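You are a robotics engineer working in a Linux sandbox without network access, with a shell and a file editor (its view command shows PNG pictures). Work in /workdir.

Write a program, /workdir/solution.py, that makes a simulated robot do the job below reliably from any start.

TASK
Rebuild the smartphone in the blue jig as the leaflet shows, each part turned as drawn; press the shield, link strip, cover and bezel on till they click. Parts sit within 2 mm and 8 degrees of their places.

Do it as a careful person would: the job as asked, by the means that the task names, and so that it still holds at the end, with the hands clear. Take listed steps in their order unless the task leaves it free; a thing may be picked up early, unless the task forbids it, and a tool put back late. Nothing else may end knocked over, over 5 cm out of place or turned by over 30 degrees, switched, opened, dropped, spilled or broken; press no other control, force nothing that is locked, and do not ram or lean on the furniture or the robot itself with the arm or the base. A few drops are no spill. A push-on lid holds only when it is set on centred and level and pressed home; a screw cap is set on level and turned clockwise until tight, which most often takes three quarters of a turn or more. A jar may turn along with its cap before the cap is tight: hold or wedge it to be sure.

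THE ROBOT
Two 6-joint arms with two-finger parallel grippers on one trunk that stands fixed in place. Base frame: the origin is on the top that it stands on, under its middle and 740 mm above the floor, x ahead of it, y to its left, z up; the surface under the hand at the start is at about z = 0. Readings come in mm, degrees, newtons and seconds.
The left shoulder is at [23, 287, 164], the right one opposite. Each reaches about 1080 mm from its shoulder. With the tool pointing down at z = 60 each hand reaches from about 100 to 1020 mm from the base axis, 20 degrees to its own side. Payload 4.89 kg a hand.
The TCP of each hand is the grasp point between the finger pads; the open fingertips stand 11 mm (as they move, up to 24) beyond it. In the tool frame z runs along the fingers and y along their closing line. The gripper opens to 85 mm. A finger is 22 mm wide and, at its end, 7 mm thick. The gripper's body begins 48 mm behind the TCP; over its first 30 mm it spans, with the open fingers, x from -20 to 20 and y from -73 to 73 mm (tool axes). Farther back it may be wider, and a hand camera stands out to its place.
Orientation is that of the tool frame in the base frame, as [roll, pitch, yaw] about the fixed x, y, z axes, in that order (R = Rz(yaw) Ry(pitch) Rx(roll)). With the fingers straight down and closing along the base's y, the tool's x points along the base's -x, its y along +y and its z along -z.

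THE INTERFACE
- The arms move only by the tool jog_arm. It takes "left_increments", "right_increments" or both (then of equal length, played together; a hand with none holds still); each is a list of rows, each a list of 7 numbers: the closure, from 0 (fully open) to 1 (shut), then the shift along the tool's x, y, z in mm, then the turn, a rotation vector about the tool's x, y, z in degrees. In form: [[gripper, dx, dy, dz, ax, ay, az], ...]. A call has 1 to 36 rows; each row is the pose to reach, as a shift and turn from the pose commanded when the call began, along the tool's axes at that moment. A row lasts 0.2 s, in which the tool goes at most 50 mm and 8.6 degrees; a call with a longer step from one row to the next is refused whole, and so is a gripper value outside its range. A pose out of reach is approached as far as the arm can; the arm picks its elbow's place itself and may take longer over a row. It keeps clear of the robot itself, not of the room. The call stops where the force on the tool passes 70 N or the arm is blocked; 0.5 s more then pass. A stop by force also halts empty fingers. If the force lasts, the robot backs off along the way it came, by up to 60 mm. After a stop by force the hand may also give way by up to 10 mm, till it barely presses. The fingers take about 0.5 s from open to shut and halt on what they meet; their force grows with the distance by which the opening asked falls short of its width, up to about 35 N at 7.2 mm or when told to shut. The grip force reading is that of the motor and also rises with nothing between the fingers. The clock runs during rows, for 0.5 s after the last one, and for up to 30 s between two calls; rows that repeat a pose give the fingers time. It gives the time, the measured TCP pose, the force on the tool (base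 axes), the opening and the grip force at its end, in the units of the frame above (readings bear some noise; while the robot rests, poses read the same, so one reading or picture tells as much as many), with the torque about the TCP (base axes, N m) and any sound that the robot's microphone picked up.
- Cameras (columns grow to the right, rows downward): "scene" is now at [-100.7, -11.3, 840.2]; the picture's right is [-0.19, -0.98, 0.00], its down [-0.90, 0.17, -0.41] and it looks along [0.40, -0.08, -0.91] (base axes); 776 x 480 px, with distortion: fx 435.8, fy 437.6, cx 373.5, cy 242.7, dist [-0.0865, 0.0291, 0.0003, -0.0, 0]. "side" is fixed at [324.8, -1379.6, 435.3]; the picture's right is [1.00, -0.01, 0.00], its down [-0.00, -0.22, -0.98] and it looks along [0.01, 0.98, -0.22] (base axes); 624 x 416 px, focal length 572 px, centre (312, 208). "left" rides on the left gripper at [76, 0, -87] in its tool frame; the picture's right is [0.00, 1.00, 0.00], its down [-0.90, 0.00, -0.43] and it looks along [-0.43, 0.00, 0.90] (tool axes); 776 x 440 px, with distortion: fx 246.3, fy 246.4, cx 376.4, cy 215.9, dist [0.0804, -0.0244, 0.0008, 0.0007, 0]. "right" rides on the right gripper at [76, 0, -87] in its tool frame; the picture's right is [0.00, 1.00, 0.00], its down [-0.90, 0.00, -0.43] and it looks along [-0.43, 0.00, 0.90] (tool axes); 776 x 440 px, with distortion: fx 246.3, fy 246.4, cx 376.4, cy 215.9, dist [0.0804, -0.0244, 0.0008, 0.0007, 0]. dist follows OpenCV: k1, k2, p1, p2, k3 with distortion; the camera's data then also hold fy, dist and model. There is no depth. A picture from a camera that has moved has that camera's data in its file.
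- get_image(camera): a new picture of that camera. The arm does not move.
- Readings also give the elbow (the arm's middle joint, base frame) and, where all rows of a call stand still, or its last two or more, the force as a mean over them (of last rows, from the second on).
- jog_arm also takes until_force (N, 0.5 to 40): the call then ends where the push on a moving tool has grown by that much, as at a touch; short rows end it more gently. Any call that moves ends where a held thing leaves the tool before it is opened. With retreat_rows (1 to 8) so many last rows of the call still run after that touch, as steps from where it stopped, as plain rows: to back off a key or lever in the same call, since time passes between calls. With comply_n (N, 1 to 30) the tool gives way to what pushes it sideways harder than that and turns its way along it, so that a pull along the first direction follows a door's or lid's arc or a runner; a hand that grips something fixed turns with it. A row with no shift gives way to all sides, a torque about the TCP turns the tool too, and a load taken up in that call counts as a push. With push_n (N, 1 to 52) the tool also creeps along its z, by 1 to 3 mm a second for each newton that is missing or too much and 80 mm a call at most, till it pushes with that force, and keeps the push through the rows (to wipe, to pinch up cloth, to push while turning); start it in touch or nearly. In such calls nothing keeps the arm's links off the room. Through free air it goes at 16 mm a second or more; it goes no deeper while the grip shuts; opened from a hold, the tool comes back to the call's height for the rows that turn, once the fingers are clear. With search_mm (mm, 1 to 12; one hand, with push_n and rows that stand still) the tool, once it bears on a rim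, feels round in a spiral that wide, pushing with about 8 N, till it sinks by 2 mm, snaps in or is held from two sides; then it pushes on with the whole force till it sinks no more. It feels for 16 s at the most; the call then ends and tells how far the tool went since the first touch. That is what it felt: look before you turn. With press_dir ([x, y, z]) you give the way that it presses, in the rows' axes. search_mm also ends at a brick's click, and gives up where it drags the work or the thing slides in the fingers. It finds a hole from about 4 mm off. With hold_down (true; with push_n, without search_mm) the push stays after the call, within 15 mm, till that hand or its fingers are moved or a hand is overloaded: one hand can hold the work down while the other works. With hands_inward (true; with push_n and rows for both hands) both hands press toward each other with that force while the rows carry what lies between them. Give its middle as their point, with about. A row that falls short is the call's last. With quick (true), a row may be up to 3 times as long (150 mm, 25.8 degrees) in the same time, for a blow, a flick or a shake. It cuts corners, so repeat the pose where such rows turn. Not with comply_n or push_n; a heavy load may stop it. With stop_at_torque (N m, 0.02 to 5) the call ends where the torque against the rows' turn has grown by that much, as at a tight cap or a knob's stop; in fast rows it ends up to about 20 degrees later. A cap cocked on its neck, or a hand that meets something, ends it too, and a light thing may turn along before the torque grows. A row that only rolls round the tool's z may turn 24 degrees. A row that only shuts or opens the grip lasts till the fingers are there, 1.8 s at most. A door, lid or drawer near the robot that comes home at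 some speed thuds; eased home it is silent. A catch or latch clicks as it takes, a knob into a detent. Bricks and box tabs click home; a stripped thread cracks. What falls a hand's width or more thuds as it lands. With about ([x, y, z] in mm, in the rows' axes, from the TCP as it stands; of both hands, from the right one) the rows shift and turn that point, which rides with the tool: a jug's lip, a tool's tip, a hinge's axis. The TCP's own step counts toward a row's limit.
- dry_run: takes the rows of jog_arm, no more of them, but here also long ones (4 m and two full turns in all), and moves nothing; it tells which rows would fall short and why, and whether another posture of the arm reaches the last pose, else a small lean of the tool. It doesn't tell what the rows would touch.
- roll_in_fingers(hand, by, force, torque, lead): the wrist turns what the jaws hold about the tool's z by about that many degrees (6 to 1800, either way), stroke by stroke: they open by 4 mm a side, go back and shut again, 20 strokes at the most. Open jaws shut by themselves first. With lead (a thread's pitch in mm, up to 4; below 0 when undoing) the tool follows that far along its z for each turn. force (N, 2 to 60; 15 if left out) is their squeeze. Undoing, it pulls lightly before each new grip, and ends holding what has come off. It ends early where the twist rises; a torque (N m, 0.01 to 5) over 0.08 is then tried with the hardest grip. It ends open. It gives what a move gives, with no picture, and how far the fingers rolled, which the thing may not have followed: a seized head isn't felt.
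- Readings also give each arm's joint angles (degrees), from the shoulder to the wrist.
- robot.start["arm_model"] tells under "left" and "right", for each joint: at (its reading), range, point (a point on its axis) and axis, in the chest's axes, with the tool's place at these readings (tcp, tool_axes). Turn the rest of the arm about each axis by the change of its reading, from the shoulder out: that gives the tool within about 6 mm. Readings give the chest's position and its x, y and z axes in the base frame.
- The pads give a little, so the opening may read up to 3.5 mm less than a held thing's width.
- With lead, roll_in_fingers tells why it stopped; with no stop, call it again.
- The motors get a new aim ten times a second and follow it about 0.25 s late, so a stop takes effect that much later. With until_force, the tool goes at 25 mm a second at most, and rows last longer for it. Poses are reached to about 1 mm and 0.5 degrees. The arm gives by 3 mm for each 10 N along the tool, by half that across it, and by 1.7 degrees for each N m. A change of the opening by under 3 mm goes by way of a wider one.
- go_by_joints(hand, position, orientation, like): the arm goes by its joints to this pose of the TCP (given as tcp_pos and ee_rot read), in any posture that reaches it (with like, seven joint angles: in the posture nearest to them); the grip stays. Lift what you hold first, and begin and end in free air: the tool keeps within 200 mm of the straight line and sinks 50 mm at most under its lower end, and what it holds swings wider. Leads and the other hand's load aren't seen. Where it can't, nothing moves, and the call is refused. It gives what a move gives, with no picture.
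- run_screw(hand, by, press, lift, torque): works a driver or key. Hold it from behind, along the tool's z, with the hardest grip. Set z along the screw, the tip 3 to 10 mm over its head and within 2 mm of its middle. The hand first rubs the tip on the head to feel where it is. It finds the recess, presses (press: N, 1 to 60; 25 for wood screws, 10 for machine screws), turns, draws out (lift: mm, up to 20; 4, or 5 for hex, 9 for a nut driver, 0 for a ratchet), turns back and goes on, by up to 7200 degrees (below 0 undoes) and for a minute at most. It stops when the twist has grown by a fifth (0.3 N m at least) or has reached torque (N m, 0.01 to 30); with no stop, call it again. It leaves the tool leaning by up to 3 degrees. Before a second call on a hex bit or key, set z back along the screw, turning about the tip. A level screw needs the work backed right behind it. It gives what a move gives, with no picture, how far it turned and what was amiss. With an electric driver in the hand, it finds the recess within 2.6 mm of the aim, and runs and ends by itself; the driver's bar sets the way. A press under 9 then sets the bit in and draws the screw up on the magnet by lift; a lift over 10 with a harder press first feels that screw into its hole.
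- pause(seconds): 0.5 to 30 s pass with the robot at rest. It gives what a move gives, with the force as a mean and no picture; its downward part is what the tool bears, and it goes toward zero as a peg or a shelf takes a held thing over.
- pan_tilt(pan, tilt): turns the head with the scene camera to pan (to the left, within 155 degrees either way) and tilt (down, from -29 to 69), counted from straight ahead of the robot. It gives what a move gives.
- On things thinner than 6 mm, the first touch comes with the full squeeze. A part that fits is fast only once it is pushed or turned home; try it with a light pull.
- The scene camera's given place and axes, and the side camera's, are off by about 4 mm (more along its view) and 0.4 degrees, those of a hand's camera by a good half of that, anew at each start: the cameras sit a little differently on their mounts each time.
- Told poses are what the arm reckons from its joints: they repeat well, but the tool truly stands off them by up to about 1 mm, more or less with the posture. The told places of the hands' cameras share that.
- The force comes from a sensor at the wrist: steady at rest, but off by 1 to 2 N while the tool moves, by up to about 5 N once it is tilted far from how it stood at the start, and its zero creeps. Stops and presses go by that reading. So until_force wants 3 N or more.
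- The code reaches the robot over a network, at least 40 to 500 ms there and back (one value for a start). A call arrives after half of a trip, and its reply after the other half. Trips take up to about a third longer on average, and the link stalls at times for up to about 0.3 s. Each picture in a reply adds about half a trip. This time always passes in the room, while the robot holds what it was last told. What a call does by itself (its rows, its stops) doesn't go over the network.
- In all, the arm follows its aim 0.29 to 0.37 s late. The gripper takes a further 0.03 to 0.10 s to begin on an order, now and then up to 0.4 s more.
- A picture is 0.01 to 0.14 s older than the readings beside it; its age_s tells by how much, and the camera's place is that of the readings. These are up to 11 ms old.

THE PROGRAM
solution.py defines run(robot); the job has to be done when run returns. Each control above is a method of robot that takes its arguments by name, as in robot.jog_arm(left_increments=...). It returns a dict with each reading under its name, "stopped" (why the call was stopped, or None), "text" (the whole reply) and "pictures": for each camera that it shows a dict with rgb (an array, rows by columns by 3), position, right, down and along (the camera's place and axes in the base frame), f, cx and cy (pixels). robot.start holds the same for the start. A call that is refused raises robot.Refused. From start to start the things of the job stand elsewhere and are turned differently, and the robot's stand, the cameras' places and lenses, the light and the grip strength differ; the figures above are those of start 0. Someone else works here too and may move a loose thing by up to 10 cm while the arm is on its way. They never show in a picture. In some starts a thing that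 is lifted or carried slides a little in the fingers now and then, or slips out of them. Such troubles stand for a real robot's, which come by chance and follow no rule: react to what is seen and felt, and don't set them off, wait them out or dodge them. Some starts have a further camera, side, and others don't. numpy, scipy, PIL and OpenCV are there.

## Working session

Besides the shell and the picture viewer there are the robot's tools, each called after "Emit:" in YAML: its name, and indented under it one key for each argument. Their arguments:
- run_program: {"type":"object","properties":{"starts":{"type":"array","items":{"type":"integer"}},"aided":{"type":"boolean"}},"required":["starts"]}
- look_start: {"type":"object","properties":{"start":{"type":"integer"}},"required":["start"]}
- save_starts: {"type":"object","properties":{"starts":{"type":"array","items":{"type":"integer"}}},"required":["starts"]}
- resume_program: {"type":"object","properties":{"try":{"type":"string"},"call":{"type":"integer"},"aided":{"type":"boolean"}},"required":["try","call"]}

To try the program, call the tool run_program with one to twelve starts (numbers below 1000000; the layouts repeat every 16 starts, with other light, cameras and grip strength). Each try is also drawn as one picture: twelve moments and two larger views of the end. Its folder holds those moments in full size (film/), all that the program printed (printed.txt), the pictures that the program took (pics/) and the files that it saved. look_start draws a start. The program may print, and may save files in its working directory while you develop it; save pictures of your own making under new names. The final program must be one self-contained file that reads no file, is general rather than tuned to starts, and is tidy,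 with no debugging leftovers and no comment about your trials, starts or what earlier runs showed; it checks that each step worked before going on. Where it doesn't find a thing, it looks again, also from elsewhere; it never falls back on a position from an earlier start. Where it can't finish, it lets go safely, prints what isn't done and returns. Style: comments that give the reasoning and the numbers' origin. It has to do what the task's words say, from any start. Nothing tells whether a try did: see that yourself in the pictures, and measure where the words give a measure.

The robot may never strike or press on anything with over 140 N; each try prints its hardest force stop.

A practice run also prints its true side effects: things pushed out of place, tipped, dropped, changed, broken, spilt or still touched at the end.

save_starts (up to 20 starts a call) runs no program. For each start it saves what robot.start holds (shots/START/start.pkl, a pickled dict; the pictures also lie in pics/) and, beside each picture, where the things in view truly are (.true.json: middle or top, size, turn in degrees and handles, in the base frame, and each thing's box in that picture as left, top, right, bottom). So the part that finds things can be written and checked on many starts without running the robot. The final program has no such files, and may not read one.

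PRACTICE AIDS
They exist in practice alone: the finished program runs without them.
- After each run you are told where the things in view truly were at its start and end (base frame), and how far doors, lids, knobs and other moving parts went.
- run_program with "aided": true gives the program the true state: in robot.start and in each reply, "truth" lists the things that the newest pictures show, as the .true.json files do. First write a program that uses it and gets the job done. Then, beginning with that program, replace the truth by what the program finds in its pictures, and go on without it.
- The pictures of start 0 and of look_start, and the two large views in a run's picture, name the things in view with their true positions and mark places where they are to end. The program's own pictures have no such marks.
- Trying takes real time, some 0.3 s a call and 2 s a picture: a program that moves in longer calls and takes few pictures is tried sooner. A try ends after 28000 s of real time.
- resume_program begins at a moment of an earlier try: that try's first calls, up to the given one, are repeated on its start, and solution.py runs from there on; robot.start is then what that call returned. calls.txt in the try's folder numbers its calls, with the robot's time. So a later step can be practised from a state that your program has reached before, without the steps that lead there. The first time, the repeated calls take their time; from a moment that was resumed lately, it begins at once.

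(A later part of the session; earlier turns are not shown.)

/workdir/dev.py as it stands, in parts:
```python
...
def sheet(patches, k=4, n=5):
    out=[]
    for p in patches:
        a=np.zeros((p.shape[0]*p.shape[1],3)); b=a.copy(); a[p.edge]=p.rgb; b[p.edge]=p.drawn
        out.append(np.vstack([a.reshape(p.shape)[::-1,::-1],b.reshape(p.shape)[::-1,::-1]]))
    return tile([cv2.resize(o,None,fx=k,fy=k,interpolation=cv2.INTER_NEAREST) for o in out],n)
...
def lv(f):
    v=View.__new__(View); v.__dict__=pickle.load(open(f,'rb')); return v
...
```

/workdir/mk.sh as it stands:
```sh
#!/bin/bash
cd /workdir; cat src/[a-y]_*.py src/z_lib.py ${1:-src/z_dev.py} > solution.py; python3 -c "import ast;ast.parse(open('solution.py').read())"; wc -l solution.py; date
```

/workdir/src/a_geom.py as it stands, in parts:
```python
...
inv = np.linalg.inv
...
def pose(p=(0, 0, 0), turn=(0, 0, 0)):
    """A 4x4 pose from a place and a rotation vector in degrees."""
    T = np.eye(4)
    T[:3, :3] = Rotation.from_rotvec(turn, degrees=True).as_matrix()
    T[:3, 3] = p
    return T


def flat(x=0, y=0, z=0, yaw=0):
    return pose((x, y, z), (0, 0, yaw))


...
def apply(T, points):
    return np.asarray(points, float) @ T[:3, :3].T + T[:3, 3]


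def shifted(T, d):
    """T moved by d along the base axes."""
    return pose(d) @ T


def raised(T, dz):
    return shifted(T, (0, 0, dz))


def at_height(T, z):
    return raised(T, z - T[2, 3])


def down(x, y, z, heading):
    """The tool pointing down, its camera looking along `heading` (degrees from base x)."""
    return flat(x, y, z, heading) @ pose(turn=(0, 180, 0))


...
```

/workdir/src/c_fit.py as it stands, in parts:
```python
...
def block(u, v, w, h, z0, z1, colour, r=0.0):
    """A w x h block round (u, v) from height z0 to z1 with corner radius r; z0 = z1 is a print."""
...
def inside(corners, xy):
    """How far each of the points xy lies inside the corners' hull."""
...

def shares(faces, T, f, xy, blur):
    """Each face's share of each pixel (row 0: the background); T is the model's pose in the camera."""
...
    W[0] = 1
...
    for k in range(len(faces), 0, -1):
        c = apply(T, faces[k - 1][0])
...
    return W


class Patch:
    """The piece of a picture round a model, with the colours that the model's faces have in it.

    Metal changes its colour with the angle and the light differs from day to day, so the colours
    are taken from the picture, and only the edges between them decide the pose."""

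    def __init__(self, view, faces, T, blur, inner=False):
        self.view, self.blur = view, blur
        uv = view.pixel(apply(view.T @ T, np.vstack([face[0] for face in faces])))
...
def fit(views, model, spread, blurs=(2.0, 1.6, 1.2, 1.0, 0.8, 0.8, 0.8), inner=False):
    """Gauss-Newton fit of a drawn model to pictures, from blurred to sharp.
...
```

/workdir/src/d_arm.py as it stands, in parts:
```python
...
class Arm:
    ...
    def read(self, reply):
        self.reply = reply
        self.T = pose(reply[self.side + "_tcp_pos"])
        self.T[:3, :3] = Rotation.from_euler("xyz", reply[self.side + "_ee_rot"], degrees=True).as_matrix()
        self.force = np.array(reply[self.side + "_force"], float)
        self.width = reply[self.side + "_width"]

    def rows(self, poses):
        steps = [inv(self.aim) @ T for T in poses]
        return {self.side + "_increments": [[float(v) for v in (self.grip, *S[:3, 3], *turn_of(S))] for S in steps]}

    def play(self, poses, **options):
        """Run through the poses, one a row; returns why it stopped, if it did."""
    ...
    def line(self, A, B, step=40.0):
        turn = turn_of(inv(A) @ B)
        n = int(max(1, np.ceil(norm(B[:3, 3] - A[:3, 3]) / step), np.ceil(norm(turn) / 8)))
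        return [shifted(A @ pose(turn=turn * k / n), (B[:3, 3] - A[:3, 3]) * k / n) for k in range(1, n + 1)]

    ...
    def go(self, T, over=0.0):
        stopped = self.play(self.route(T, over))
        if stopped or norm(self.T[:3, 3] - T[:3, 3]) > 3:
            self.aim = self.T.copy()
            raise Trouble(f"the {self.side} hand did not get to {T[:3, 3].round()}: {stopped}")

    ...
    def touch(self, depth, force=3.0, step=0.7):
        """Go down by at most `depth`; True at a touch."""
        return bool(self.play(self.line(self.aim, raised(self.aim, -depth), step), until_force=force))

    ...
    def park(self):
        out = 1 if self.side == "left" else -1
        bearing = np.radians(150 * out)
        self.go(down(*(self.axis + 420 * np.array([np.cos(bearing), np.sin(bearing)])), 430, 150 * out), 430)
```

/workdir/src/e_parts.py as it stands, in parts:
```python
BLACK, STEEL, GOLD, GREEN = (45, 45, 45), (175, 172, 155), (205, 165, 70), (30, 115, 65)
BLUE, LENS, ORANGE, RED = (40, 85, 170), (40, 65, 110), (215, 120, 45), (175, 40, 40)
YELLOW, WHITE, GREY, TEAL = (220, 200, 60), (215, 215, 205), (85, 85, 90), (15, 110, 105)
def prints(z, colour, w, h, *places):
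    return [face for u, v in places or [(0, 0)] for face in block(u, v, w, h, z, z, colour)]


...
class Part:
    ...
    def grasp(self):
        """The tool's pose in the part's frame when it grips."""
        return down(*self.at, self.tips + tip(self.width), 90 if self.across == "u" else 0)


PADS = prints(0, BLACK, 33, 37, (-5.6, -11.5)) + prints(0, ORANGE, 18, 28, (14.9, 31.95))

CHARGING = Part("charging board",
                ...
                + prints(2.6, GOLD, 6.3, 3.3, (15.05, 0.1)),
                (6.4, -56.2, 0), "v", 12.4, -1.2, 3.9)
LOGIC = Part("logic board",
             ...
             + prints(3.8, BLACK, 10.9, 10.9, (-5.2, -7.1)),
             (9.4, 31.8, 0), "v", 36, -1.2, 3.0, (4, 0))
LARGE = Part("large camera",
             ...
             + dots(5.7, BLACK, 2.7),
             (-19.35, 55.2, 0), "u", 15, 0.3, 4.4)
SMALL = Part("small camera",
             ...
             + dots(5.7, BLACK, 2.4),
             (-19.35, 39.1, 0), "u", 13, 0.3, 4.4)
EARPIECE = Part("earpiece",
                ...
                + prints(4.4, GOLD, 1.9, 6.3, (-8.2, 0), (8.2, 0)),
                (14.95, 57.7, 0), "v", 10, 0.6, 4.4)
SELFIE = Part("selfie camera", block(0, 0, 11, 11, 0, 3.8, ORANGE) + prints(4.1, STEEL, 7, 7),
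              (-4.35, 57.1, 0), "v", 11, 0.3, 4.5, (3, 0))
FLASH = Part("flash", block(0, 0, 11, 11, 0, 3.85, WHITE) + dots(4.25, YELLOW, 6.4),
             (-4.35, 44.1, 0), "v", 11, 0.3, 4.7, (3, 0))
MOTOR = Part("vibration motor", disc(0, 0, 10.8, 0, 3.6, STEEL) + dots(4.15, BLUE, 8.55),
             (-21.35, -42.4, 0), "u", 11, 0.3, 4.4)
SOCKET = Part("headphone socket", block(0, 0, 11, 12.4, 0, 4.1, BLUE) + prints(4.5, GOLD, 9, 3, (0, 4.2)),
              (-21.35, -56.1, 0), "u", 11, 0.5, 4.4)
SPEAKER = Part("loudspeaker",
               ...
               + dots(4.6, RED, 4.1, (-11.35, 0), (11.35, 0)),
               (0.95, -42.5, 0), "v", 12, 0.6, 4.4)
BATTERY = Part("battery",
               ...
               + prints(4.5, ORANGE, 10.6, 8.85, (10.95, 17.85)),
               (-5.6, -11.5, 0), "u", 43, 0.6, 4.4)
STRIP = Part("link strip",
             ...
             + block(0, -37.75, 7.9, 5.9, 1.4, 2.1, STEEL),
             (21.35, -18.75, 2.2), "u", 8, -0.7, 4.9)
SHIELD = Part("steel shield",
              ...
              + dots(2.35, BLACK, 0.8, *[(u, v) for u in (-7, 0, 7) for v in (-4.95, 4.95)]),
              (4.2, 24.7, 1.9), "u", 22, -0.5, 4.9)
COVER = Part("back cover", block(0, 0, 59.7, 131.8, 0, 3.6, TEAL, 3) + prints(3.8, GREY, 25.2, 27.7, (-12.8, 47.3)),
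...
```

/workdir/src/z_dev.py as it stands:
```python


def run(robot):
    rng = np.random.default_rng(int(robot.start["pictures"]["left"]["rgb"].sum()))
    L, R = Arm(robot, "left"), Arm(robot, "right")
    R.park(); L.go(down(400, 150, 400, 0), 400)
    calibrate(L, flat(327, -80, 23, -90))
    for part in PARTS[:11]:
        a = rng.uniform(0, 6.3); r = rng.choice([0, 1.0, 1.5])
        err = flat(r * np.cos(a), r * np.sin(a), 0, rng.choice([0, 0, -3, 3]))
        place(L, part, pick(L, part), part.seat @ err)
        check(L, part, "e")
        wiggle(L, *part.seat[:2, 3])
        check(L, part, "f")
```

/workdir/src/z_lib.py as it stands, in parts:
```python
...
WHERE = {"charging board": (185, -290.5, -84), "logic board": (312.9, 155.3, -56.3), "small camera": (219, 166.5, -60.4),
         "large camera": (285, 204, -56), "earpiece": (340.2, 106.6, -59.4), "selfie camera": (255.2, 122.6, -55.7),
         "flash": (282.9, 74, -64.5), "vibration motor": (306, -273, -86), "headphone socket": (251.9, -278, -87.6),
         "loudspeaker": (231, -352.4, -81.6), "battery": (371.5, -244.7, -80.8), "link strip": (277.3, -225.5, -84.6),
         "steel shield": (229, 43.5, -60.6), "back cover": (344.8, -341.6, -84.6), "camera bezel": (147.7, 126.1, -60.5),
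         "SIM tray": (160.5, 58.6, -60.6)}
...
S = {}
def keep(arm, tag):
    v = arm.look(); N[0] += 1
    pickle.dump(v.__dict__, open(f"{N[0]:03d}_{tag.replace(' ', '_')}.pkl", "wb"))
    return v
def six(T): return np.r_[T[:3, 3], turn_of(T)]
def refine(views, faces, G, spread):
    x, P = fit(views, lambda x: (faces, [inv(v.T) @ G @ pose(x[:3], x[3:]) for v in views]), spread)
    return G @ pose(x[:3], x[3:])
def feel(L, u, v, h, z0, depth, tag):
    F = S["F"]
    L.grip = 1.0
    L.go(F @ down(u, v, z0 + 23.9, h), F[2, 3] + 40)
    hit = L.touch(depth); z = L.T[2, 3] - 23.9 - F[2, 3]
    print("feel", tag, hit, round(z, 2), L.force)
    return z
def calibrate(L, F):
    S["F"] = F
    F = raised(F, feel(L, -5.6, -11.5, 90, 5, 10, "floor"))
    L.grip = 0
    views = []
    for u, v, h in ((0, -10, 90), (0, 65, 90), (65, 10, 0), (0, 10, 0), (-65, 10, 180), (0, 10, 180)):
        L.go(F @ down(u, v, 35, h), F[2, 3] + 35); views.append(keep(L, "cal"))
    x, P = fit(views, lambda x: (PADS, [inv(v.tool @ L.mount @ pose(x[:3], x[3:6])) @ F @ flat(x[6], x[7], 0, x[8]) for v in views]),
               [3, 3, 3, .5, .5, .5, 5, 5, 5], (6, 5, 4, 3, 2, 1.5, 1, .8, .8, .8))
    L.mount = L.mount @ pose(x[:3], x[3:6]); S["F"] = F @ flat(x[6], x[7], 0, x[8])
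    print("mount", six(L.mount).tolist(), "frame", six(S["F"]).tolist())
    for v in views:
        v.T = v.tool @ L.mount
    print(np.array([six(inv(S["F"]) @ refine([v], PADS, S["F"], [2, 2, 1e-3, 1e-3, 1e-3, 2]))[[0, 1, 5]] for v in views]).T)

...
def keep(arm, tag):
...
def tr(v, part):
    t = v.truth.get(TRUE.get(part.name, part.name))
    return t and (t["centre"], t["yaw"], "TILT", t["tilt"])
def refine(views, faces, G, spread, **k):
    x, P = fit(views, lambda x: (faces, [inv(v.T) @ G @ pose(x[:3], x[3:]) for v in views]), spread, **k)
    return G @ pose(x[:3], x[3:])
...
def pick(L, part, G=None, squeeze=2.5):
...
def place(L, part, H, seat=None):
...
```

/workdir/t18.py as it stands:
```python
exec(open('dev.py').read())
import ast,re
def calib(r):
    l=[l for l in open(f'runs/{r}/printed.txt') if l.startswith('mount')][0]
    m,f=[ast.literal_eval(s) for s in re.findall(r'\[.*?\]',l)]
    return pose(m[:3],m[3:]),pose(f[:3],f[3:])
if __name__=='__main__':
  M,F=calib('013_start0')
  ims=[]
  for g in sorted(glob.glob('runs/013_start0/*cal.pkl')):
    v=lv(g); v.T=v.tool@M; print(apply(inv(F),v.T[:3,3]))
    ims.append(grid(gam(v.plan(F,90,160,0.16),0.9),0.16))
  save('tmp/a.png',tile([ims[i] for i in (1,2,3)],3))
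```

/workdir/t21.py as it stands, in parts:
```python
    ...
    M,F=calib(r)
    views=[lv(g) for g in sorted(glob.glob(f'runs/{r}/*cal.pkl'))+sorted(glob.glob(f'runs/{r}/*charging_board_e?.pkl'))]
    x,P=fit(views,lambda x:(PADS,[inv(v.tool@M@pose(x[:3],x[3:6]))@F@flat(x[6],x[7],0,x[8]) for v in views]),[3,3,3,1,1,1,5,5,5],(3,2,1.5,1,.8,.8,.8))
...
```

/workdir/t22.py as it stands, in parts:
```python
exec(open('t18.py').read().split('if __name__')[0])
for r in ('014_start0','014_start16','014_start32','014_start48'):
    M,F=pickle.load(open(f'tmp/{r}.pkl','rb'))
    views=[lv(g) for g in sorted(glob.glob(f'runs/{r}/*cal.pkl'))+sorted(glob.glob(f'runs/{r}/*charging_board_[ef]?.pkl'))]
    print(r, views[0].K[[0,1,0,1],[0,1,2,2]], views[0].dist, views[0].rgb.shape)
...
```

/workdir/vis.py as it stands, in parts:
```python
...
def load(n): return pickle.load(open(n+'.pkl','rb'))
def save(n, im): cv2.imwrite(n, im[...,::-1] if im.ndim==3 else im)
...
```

```bash
cd /workdir; python3 - <<'E'
s=open('src/c_fit.py').read()
old=s[s.index('def shares'):s.index('class Patch')]
new='''def shares(faces, T, f, xy, blur):
    """Each face's share of each pixel (row 0: the background); T is the model's pose in the camera."""
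    W = np.zeros((len(faces) + 1, len(xy)), np.float32)
    W[0] = 1
    x, y = np.ascontiguousarray(xy.T)
    for k in range(len(faces), 0, -1):
        c = apply(T, faces[k - 1][0])
        c = (f * c[:, :2] / c[:, 2:]).astype(np.float32)
        lo, hi = c.min(0) - 4 * blur, c.max(0) + 4 * blur
        near = np.flatnonzero((x > lo[0]) & (x < hi[0]) & (y > lo[1]) & (y < hi[1]))
        W[k, near] = np.maximum(W[0, near] - ndtr(inside(c, xy[near]) / -blur), 0)
        W[0, near] -= W[k, near]
    return W


'''
open('src/c_fit.py','w').write(s.replace(old,new))
E
cat > t23.py <<'E'
exec(open('t18.py').read().split('if __name__')[0])
# ribs: (axis, position, from, to)
RU=[(-10.8,38.5,63.3),(-11.9,32,46),(-26.8,32,46),(2.1,38.5,63.3),(4.0,52,63.3),(26,52,63.3),(-8.4,13.5,37),(16.9,-35.3,12),(16.9,-48.8,-36.5),(-15,-48.6,-37),(-15,-63,-50)]
RV=[(46.6,-26.5,-12),(31.8,-26.5,-12),(50.7,-10,1.5),(50.7,3,27),(51.8,4.5,25.5),(37.8,-10,1.5),(12.8,-27,27),(-35.8,-27,16.3),(-49.1,-27,-15.6),(-49.6,-14.3,27)]
p0=np.array([r[0] for r in RU+RV]+[1.9,0.7, 3.3,60,132,2.3, 3.2,-18.2,22.3,18.4,17.3, -5.6,-11.5,33,37,0.1, 14.9,31.95,18,28,0.1])
names=['ru']*len(RU)+['rv']*len(RV)+'ribh ribw wallh W H wallw cageh cu cv cw ch bu bv bw bh bz ou ov ow oh oz'.split()
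def frame(p):
    a=p[:len(RU)]; b=p[len(RU):len(RU)+len(RV)]; rh,rw,wh,W,H,ww,ch,cu,cv,cw,cH,bu,bv,bw,bh,bz,ou,ov,ow,oh,oz=p[len(RU)+len(RV):]
    f=block(0,0,W,H,0,0,STEEL,3)+prints(bz,BLACK,bw,bh,(bu,bv))+prints(oz,ORANGE,ow,oh,(ou,ov))
    for x,(_,s,e) in zip(a,RU): f+=block(x,(s+e)/2,rw,e-s,0,rh,BLACK)[:1]
    for x,(_,s,e) in zip(b,RV): f+=block((s+e)/2,x,e-s,rw,0,rh,BLACK)[:1]
    f+=block(cu,cv,cw,cH,0,ch,STEEL)[1:]
    for s in (1,-1): f+=block(s*(W-ww)/2,0,ww,H-3,0,wh,STEEL)
    f+=block(0,(H-ww)/2,W-3,ww,0,wh,STEEL)
    f+=block(0,-(H-ww)/2,W-3,ww,0,wh,STEEL)
    return f
if __name__=='__main__':
  views=[];Gs=[]
  for r in ('014_start0','014_start16','014_start32','014_start48'):
    M,F=pickle.load(open(f'tmp/{r}.pkl','rb'))
    vs=[lv(g) for g in sorted(glob.glob(f'runs/{r}/*cal.pkl'))+sorted(glob.glob(f'runs/{r}/*charging_board_e?.pkl'))]
    for v in vs: v.T=v.tool@M
    vs=vs[::2] if r[-1] in '02' else vs[1::2]
    views+=vs; Gs+=[F]*len(vs)
  p=p0.copy(); t=time.time()
  for it in range(2):
    Gs=[refine([v],frame(p),G,[1,1,1,1,1,1],blurs=(1,.8,.8))[0] for v,G in zip(views,Gs)]
    print(time.time()-t)
    sp=np.array([1.0]*len(p)); sp[names.index('bz')]=1e-3
    x,P=fit(views,lambda x:(frame(p+x),[inv(v.T)@G for v,G in zip(views,Gs)]),sp,blurs=(.8,.8)); p=p+x
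    print(time.time()-t,list(zip(names,p.round(2).tolist())))
  pickle.dump(p,open('tmp/frame.pkl','wb'))
  save('tmp/a.png',sheet([P[i] for i in (1,3,7)],3,3))
E
python3 t23.py
```

```text
4.4816365242004395
20.265733242034912 [('ru', -10.8), ('ru', -11.8), ('ru', -26.89), ('ru', 2.17), ('ru', 3.98), ('ru', 26.09), ('ru', -8.45), ('ru', 16.93), ('ru', 16.89), ('ru', -14.93), ('ru', -14.91), ('rv', 46.79), ('rv', 31.69), ('rv', 50.82), ('rv', 50.93), ('rv', 51.78), ('rv', 37.88), ('rv', 12.82), ('rv', -35.92), ('rv', -48.99), ('rv', -49.59), ('ribh', 1.79), ('ribw', 0.69), ('wallh', 3.02), ('W', 60.02), ('H', 132.12), ('wallw', 2.41), ('cageh', 3.51), ('cu', -18.23), ('cv', 22.3), ('cw', 18.42), ('ch', 17.13), ('bu', -5.56), ('bv', -11.49), ('bw', 33.01), ('bh', 37.02), ('bz', 0.11), ('ou', 15.01), ('ov', 32.1), ('ow', 17.98), ('oh', 28.02), ('oz', 0.33)]
24.91361951828003
41.41368246078491 [('ru', -10.79), ('ru', -11.75), ('ru', -26.93), ('ru', 2.21), ('ru', 3.99), ('ru', 26.13), ('ru', -8.45), ('ru', 16.96), ('ru', 16.92), ('ru', -14.87), ('ru', -14.84), ('rv', 46.86), ('rv', 31.62), ('rv', 50.88), ('rv', 51.03), ('rv', 51.81), ('rv', 37.92), ('rv', 12.83), ('rv', -35.96), ('rv', -48.99), ('rv', -49.59), ('ribh', 1.75), ('ribw', 0.68), ('wallh', 2.84), ('W', 60.1), ('H', 132.28), ('wallw', 2.5), ('cageh', 3.55), ('cu', -18.17), ('cv', 22.33), ('cw', 18.34), ('ch', 17.11), ('bu', -5.53), ('bv', -11.5), ('bw', 33.01), ('bh', 37.05), ('bz', 0.11), ('ou', 15.05), ('ov', 32.13), ('ow', 17.98), ('oh', 28.03), ('oz', 0.38)][ WARN:0@42.305] global loadsave.cpp:1063 imwrite_ Unsupported depth image for selected encoder is fallbacked to CV_8U.
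```

View /workdir/tmp/a.png

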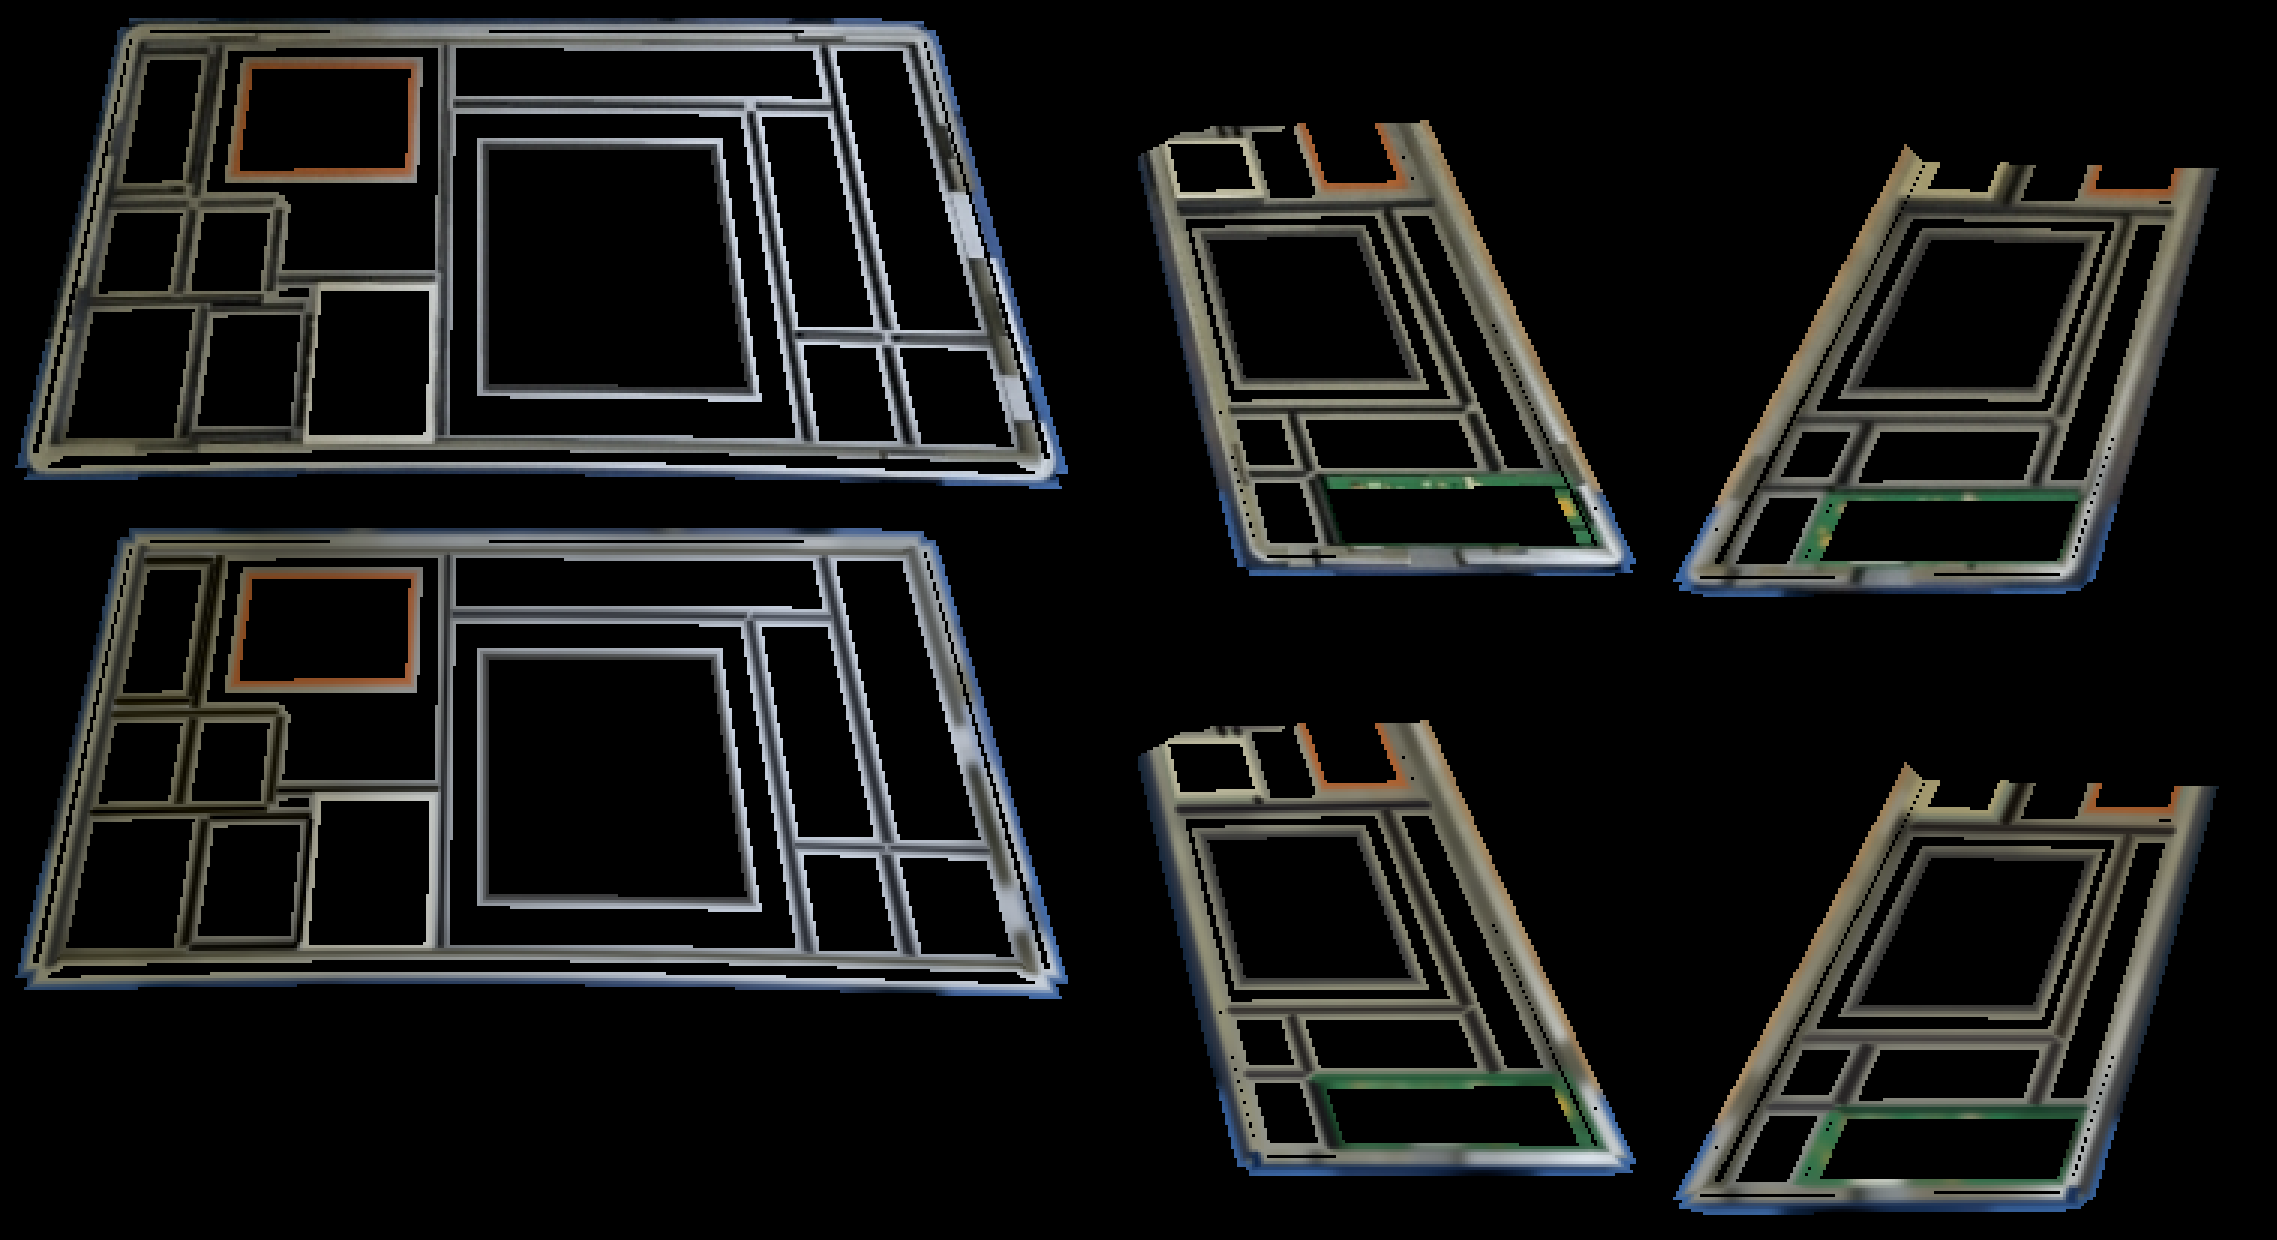

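```bash
cd /workdir; python3 - <<'E'
s=open('src/e_parts.py').read()
s=s.replace('''PADS = prints(0, BLACK, 33, 37, (-5.6, -11.5)) + prints(0, ORANGE, 18, 28, (14.9, 31.95))
''','''PADS = prints(0.1, BLACK, 33, 37, (-5.55, -11.5)) + prints(0.3, ORANGE, 18, 28, (15, 32.1))
RIBS_ALONG = ((-26.9, 32, 46), (-14.9, -63, -50), (-14.9, -48.6, -37), (-11.75, 32, 46), (-10.8, 38.5, 63.3),
              (-8.45, 13.5, 37), (2.2, 38.5, 63.3), (4, 52, 63.3), (16.9, -48.8, 12), (26.1, 52, 63.3))
RIBS_ACROSS = ((-49.55, -14.3, 27), (-48.95, -27, -15.6), (-35.9, -27, 16.3), (12.8, -27, 27), (31.6, -26.5, -12),
               (37.85, -10, 1.5), (46.8, -26.5, -12), (50.85, -10, 27), (51.75, 4.5, 25.5))
FRAME = (block(0, 0, 60, 132, 0, 0, STEEL, 3) + PADS
         + [block(u, (a + b) / 2, 0.7, b - a, 0, 1.8, GREY)[0] for u, a, b in RIBS_ALONG]
         + [block((a + b) / 2, v, b - a, 0.7, 0, 1.8, GREY)[0] for v, a, b in RIBS_ACROSS]
         + prints(3.5, STEEL, 18.4, 17.1, (-18.2, 22.3))
         + block(-28.8, 0, 2.4, 129, 0, 3, STEEL) + block(28.8, 0, 2.4, 129, 0, 3, STEEL)
         + block(0, -64.8, 57, 2.4, 0, 3, STEEL) + block(0, 64.8, 57, 2.4, 0, 3, STEEL))
''')
for a,b in (('(6.4, -56.2, 0)','(6.55, -56.7, 0)'),('(9.4, 31.8, 0)','(9.75, 31.85, 0)'),('(-19.35, 55.2, 0)','(-19.35, 55.35, 0)'),('(-19.35, 39.1, 0)','(-19.35, 39.2, 0)'),
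 ('(14.95, 57.7, 0)','(15.05, 57.8, 0)'),('(-4.35, 57.1, 0)','(-4.3, 57.35, 0)'),('(-4.35, 44.1, 0)','(-4.3, 44.35, 0)'),('(-21.35, -42.4, 0)','(-21.4, -42.4, 0)'),
 ('(-21.35, -56.1, 0)','(-21.4, -56.45, 0)'),('(0.95, -42.5, 0)','(1, -42.4, 0)'),('(-5.6, -11.5, 0)','(-5.55, -11.55, 0)'),('(21.35, -18.75, 2.2)','(21.55, -18.95, 2.2)'),('(4.2, 24.7, 1.9)','(4.55, 24.75, 1.9)')):
    assert a in s, a
    s=s.replace(a,b)
open('src/e_parts.py','w').write(s)
open('src/z_dev.py','w').write('''

def jump(L, T):
    r = L.robot.go_by_joints(hand="left", position=[float(c) for c in T[:3, 3]],
        orientation=[float(c) for c in Rotation.from_matrix(T[:3, :3]).as_euler("xyz", degrees=True)], like=L.reply["left_joint angles"])
    t0 = L.reply["t"]; L.read(r); L.aim = T.copy()
    print("jump", six(inv(T) @ L.T), round(r["t"] - t0, 1))
def run(robot):
    rng = np.random.default_rng(1)
    L, R = Arm(robot, "left"), Arm(robot, "right")
    R.park(); L.go(down(400, 150, 400, 0), 400)
    F = S["F"] = flat(327, -80, 23, -90)
    A = F @ down(0, 0, 45, 90); L.go(A, 100)
    print(robot.dry_run(**L.rows([A]))["text"][:600])
    for k in range(6):
        try: jump(L, shifted(A, rng.uniform(-1, 1, 3)))
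        except Exception as e: print("refused", e)
    print(L.reply["text"][:700])
    L.play([L.aim] * 3); print("hold", six(inv(L.aim) @ L.T))
    L.go(raised(A, 5)); print("go", six(inv(L.aim) @ L.T))
    # friction of the fingers on the frame's floor
    L.grip = 1
    for name, turn, c in (("flat", (0, 0, 0), (0, 0, 23.9)), ("edge", (0, 12, 0), (-11, 0, 23.9)), ("corner", (12, 12, 0), (-11, 7, 23.9))):
        T = F @ down(0, 0, 0, 90) @ pose(turn=turn); T = shifted(T, apply(F, (-8, -11, 4)) - apply(T, c))
        L.play(L.line(L.aim, raised(T, 8)) + [T] * 3); f0 = L.force
        L.touch(8); print(name, "touch", apply(inv(F) @ L.T, c), L.force - f0, L.reply["text"][:200] if name == "flat" else "")
        B = raised(L.aim, -1.5)
        for d in (4, 0):
            L.play(L.line(L.aim, shifted(B, (0, -d, 0)), 1) + [shifted(B, (0, -d, 0))] * 2); print("  drag", d, apply(inv(F) @ L.T, c), L.force - f0)
        L.play([L.aim] * 3, push_n=5); print("  push", apply(inv(F) @ L.T, c), L.force - f0, L.reply["text"][:300] if name == "flat" else "")
        L.play([raised(L.aim, 8)] * 3); print("  off", six(inv(L.aim) @ L.T))
        jump(L, raised(T, 8))
    L.play(L.line(L.aim, A) + [A] * 2)
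    calibrate(L, F); F = S["F"]; jump(L, L.aim)
    H = pick(L, SELFIE); seat = flat(-8, -11, 0)
    place(L, SELFIE, H, seat); G = F @ seat
    def top(G, tag):
        L.grip = 1; L.go(F @ down(-8, 55, 40, 90), F[2, 3] + 40); v = keep(L, "selfie " + tag)
        G = refine([v], SELFIE.faces, G, [4, 4, .001, .001, .001, 9], blurs=(5, 4, 3, 2, 1.5, 1, .8, .8)); print(tag, six(inv(F) @ G), tr(v, SELFIE)); return G
    G = top(G, "dropped")
    for name, turn, c, s in (("flat", (0, 0, 0), (0, 0, 23.9), 1), ("edge", (0, 12, 0), (-11, 0, 23.9), -1), ("corner", (12, 12, 0), (-11, 7, 23.9), 1)):
        T = F @ down(0, 0, 0, 90) @ pose(turn=turn); T = shifted(T, apply(G, (0, 0, 8)) - apply(T, c))
        L.play(L.line(L.aim, raised(T, 10)) + [T] * 3); f0 = L.force
        L.touch(8); p0 = apply(inv(F) @ L.T, c)
        B = raised(L.aim, -0.7); C = shifted(B, (0, -4 * s, 0))
        L.play([B] * 2 + L.line(B, C, 1) + [C] * 2); print(name, p0, "moved", apply(inv(F) @ L.T, c) - p0, L.force - f0)
        L.play([raised(L.aim, 8)] * 2); jump(L, raised(T, 12)); L.play(L.line(L.aim, A))
        G = top(G, name)
''')
E
./mk.sh
```

```text
611 solution.py
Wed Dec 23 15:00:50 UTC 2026
```

Emit:
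run_program:
  starts: [0]
  aided: true

```text
start 0: the program ran to its end; ended at 153 s after 91 calls; force stops 0; side effects: none; picture: runs/015_start0/film.png
truly, at the start (base frame, mm): large camera middle [285.0, 204.0, 16.0], turned -56.0 degrees; small camera middle [219.0, 167.0, 16.0], turned -60.0 degrees; selfie camera middle [255.0, 123.0, 15.0], turned -56.0 degrees; flash module middle [283.0, 74.0, 15.0], turned -65.0 degrees; earpiece middle [340.0, 107.0, 15.0], turned -59.0 degrees; loudspeaker middle [231.0, -352.0, 15.0], turned -82.0 degrees; headphone socket middle [252.0, -278.0, 15.0], turned -88.0 degrees; flat battery middle [372.0, -245.0, 15.0], turned -81.0 degrees; charging board middle [185.0, -291.0, 15.0], turned -84.0 degrees; logic board middle [313.0, 155.0, 15.0], turned -56.0 degrees; sim tray middle [161.0, 58.0, 14.0], turned -60.0 degrees; steel shield middle [229.0, 43.0, 14.0], turned -60.0 degrees; link strip middle [278.0, -226.0, 14.0], turned -85.0 degrees; back cover middle [345.0, -342.0, 15.0], turned -85.0 degrees; camera bezel middle [148.0, 126.0, 15.0], turned -60.0 degrees; smartphone leaflet middle [589.0, -69.0, 133.0], turned -100.0 degrees
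truly, at the end (base frame, mm): large camera middle [285.0, 204.0, 16.0], turned -56.0 degrees; small camera middle [219.0, 167.0, 16.0], turned -60.0 degrees; selfie camera middle [316.0, -76.0, 25.0], turned -91.0 degrees; flash module middle [283.0, 74.0, 15.0], turned -65.0 degrees; earpiece middle [340.0, 107.0, 15.0], turned -59.0 degrees; vibration motor middle [306.0, -273.0, 15.0], turned -86.0 degrees; loudspeaker middle [231.0, -352.0, 15.0], turned -82.0 degrees; headphone socket middle [252.0, -278.0, 15.0], turned -88.0 degrees; flat battery middle [372.0, -245.0, 15.0], turned -81.0 degrees; charging board middle [185.0, -291.0, 15.0], turned -84.0 degrees; logic board middle [313.0, 155.0, 15.0], turned -56.0 degrees; sim tray middle [161.0, 58.0, 14.0], turned -60.0 degrees; steel shield middle [229.0, 43.0, 14.0], turned -60.0 degrees; link strip middle [278.0, -226.0, 14.0], turned -85.0 degrees; back cover middle [345.0, -342.0, 15.0], turned -85.0 degrees; camera bezel middle [148.0, 126.0, 15.0], turned -60.0 degrees
.2 ] [0.2 1.7 3. ]
  drag 0 [ -6.62 -10.8   -0.3 ] [-0.8 -2.3  4. ]
  push [ -6.62 -10.7   -0.3 ] [-0.9 -2.2  4. ] t: 36.3
left_tcp_pos: [316.3, -73.3, 46.6]
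left_ee_rot: [-179.8, 0.0, -180.0]
left_force: [-0.6, -2.3, 4.5]
left_mean force: [-0.56, -2.33, 4.5]
left_torque: [-0.03, 0.05, 0.03]
left_width: 0.0
left_gripper_force: 25.6
left_joint angles: [48.5, 21.5, 0.0, 112.3, 134.0, 89.9, 48.6]
left_elbow: [158.0
  off [ 0.7  0.   0.4 -0.   0.   0. ]
jump [-0.1 -0.1 -0.1 -0.   0.  -0.1] 1.0
edge touch [ -8.12 -11.31  -0.06] [-0.2  0.1  0.9] 
  drag 4 [ -4.66 -10.86  -0.45] [-0.8  3.3  5.6]
  drag 0 [ -7.12 -10.66  -0.15] [-0.6 -2.3  4.5]
  push [ -7.12 -10.66  -0.15] [-0.5 -2.2  4.4] 
  off [-0.77 -0.3   0.76 -0.    0.    0.  ]
jump [0.05 0.2  0.28 0.2  0.   0.  ] 1.1
corner touch [ -7.68 -10.92  -0.99] [ 0.2 -0.1  1.2] 
  drag 4 [ -4.44 -11.27  -1.38] [0.3 2.7 4.6]
  drag 0 [ -6.89 -11.27  -1.29] [ 0.2 -2.7  4.4]
  push [ -6.89 -11.27  -1.29] [ 0.2 -2.7  4.3] 
  off [-0.01  0.    1.46 -0.   -0.   -0.  ]
jump [ 0.67 -0.37 -0.12  0.06  0.15 -0.21] 1.0
feel floor True -0.1 [ 0.2 -0.2  1.1]
mount [77.15623111856236, 0.18714287471609836, -85.22633419732843, -19.74227294339429, -20.990558507297393, 88.03414969808212] frame [327.31887601685514, -79.56327103478071, 22.9, 0.0, 0.0, -89.90905215697582]
[[-0.08 -0.05  0.04  0.03  0.03 -0.16]
 [ 0.1  -0.12  0.03 -0.18  0.11  0.01]
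 [-0.07 -0.11  0.01  0.22 -0.03  0.21]]
jump [ 0.2 -0.5 -0.1 -0.   0.  -0.1] 2.4
selfie camera at [255.37 122.57  13.1   -0.    -0.   -55.55]
 grip 10.9 9.8 [0.1 0.1 0.5] off [-0.39  0.35  0.02]
 in hand b [-0.78  0.21] 10.9
 in hand c [-0.79  0.24] 10.9
 in hand d [-0.88  0.31] 10.9
 trim [ 0.1  -0.19 -0.07] force [ 0.1 -0.4  0.4] at [ -3.89 -68.45   4.25  -0.2   -1.4    0.11]
 sound None
dropped [ -7.33 -12.19   0.    -0.     0.    -0.88] ([315.0, -72.0, 25.0], -91.0, 'TILT', 0)
flat [ -7.68 -12.25   4.3 ] moved [4.3  0.09 0.1 ] [0.  1.5 3. ]
jump [-0.08  0.25 -0.2   0.1   0.1  -0.01] 1.0
flat [ -3.3  -12.25   0.    -0.     0.    -0.98] ([315.0, -76.0, 25.0], -91.0, 'TILT', 0)
edge [ -2.95 -12.62   4.44] moved [-3.59  0.35 -0.29] [-0.6 -1.5  2.7]
jump [-0.22 -0.21  0.43  0.    0.   -0.01] 1.0
edge [ -6.98 -12.2    0.    -0.     0.    -0.66] ([315.0, -73.0, 25.0], -91.0, 'TILT', 0)
corner [ -7.24 -12.43   3.33] moved [ 3.29  0.39 -0.3 ] [-0.2  1.7  3.3]
jump [ 0.48  0.04  0.8  -0.18 -0.01  0.02] 1.0
corner [ -3.51 -11.67   0.     0.     0.    -0.94] ([316.0, -76.0, 25.0], -91.0, 'TILT', 0)
```

```bash
cd /workdir; head -48 runs/015_start0/printed.txt | cut -c1-220
```

```text
every row is in reach
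jump [ 0.32  0.2   0.19  0.    0.   -0.1 ] 1.2
jump [ 0.3   0.48  0.75  0.    0.   -0.1 ] 1.0
jump [-0.14  0.08 -0.2   0.    0.   -0.1 ] 1.0
jump [ 0.26 -0.41 -0.12  0.    0.   -0.1 ] 1.0
jump [ 0.06 -0.48  0.21  0.    0.   -0.1 ] 1.0
jump [ 0.41  0.03 -0.19  0.    0.   -0.1 ] 1.0
t: 23.4
left_tcp_pos: [326.5, -80.7, 68.0]
left_ee_rot: [-180.0, 0.0, -179.9]
left_force: [-0.1, 0.0, -0.4]
left_torque: [-0.01, -0.02, 0.02]
left_width: 85.1
left_gripper_force: 0.1
left_joint angles: [48.3, 20.7, 0.0, 109.2, 129.9, 90.0, 48.4]
left_elbow: [154.9, 302.9, 562.0]
right_tcp_pos: [-304.1, -629.5, 429.7]
right_ee_rot: [179.7, 0.1, 30.2]
right_force: [0.1, -0.5, 0.0]
right_torque: [0.06, 0.03, 0.0]
right_width: 85.1
right_gripper_force: 0.0
right_joint angles: [-168.9, -11.3, 0.0, 87.9, 76.5, 89.7, -19.1]
right_elbow: [142.8, -411.0, 581.0]
chest position: [0.1, -0.1, 164.0]
chest axes: [[1.0, 0.0, 0.0], [0.0, 1.0, 0.0], [0.0, 0.0, 1.0]]
head pan, tilt: [-10.8, 65.7]
hold [ 0.21  0.13  0.01  0.    0.   -0.1 ]
go [ 0.1  0.4  0.   0.   0.  -0.1]
flat touch [ -7.8 -10.8  -0.1] [ 0.1 -0.1  0.8] t: 30.7
left_tcp_pos: [316.2, -72.2, 46.8]
left_ee_rot: [-180.0, 0.0, -179.9]
left_force: [0.4, -0.2, 1.3]
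left_torque: [0.01, 0.04, 0.03]
left_width: 0.0
left_gripper_force: 24.7
left_joint angles: [
  drag 4 [ -4.34 -11.4   -0.2 ] [0.2 1.7 3. ]
  drag 0 [ -6.62 -10.8   -0.3 ] [-0.8 -2.3  4. ]
  push [ -6.62 -10.7   -0.3 ] [-0.9 -2.2  4. ] t: 36.3
left_tcp_pos: [316.3, -73.3, 46.6]
left_ee_rot: [-179.8, 0.0, -180.0]
left_force: [-0.6, -2.3, 4.5]
left_mean force: [-0.56, -2.33, 4.5]
left_torque: [-0.03, 0.05, 0.03]
left_width: 0.0
left_gripper_force: 25.6
left_joint angles: [48.5, 21.5, 0.0, 112.3, 134.0, 89.9, 48.6]
```

```bash
cd /workdir; python3 - <<'E'
s=open('src/z_lib.py').read()
old=s[s.index('def calibrate'):s.index('TRUE =')]
new='''def jump(L, T):
    L.read(L.robot.go_by_joints(hand=L.side, position=[float(c) for c in T[:3, 3]],
        orientation=[float(c) for c in Rotation.from_matrix(T[:3, :3]).as_euler("xyz", degrees=True)], like=L.reply[L.side + "_joint angles"]))
    L.aim = T.copy()
def calibrate(L, F):
    S["F"] = F
    dz = feel(L, -5.6, -11.5, 90, 5, 10, "floor")
    L.play([raised(L.aim, 10)]); jump(L, F @ down(-5.6, -11.5, 40, 90))
    F = raised(F, dz)
    views = []
    for u, v, h in ((-90, 35, 90), (0, 35, 90), (90, 35, 90), (65, 0, 0), (0, 0, 0), (-65, 0, 180), (0, 0, 180)):
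        L.grip = 1 if v else 0
        L.go(F @ down(u, v, 40, h), F[2, 3] + 40); views.append(keep(L, "cal"))
    for faces, blurs in ((PADS, (6, 5, 4, 3, 2, 1.5)), (FRAME, (1.2, 1, .8, .8))):
        x, P = fit(views, lambda x: (faces, [inv(v.tool @ L.mount @ pose(x[:3], x[3:6])) @ F @ flat(x[6], x[7], 0, x[8]) for v in views]),
               [3, 3, 3, .5, .5, .5, 5, 5, 5], blurs)
        L.mount = L.mount @ pose(x[:3], x[3:6]); F = S["F"] = F @ flat(x[6], x[7], 0, x[8]); print(x)
    print("mount", six(L.mount).round(3).tolist(), "frame", six(S["F"]).round(3).tolist())
    for v in views:
        v.T = v.tool @ L.mount
    print(np.array([six(inv(F) @ refine([v], FRAME, F, [2, 2, 1e-3, 1e-3, 1e-3, 2], blurs=(.8, .8)))[[0, 1, 5]] for v in views]).T)

'''
open('src/z_lib.py','w').write(s.replace(old,new))
open('src/z_dev.py','w').write('''

def run(robot):
    rng = np.random.default_rng(int(robot.start["pictures"]["left"]["rgb"].sum()))
    L, R = Arm(robot, "left"), Arm(robot, "right")
    R.park(); L.go(down(400, 150, 400, 0), 400)
    calibrate(L, flat(327, -80, 23, -90)); F = S["F"]
    part = SELFIE; seat = F @ flat(-6, -11, 0.1)
    x, y, yaw = WHERE[part.name]; G = flat(x, y, 13.1, yaw)
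    def top(G):
        L.grip = 0.6; L.go(raised(G @ part.grasp(), 14) @ pose((-70, 0, 0)), 62); v = keep(L, "top")
        return refine([v], part.faces, G, [3, 3, .001, .001, .001, 5], blurs=(3, 2, 1.5, 1, .8, .8, .8), inner=True)
    def inhand(H, tag):
        c = keep(L, tag)
        return fit([c], lambda x: (part.faces, [inv(L.mount) @ pose((0, x[1], x[0])) @ H]), [2, 1], inner=True)[0]
    G = top(G)
    for k in range(10):
        T = G @ part.grasp(); L.grip = 1 - (part.width + 6) / 85; L.go(T, T[2, 3] + 12)
        b0 = inhand(inv(L.T) @ G, "open")
        L.grip = 1 - (part.width - 2.5) / 85; L.play([L.aim] * 3)
        H = inv(L.T) @ G; nominal = inv(part.grasp()); off = (H - nominal)[:3, 3]
        H[1, 3], H[:3, :3] = nominal[1, 3], nominal[:3, :3]
        b1 = inhand(H, "shut"); f = L.force
        h = (0.3, 4.2, 4.2, 2.5)[k % 4]; slow = k % 4 == 2
        T = raised(seat, h) @ inv(H); L.go(T, T[2, 3] + (25 if k == 0 else 6))
        at = inv(seat) @ L.T @ H
        if slow:
            for w in (0, 3, 6):
                L.grip = 1 - (part.width - 2.5 + w) / 85; L.play([L.aim] * 2)
        else:
            L.grip = 1 - (part.width + 3) / 85; L.play([L.aim] * 2)
        L.play([raised(L.aim, 10)])
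        G = top(seat @ at_height(flat(at[0, 3], at[1, 3]), 0))
        print(k, "h", h, slow, "off", off, "open", b0, "shut", b1, "fz", f[2], "z", round(at[2, 3], 1), "landing", (six(inv(seat) @ G) - six(at))[[0, 1, 5]])
''')
E
./mk.sh
```

```text
604 solution.py
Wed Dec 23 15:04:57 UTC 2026
```

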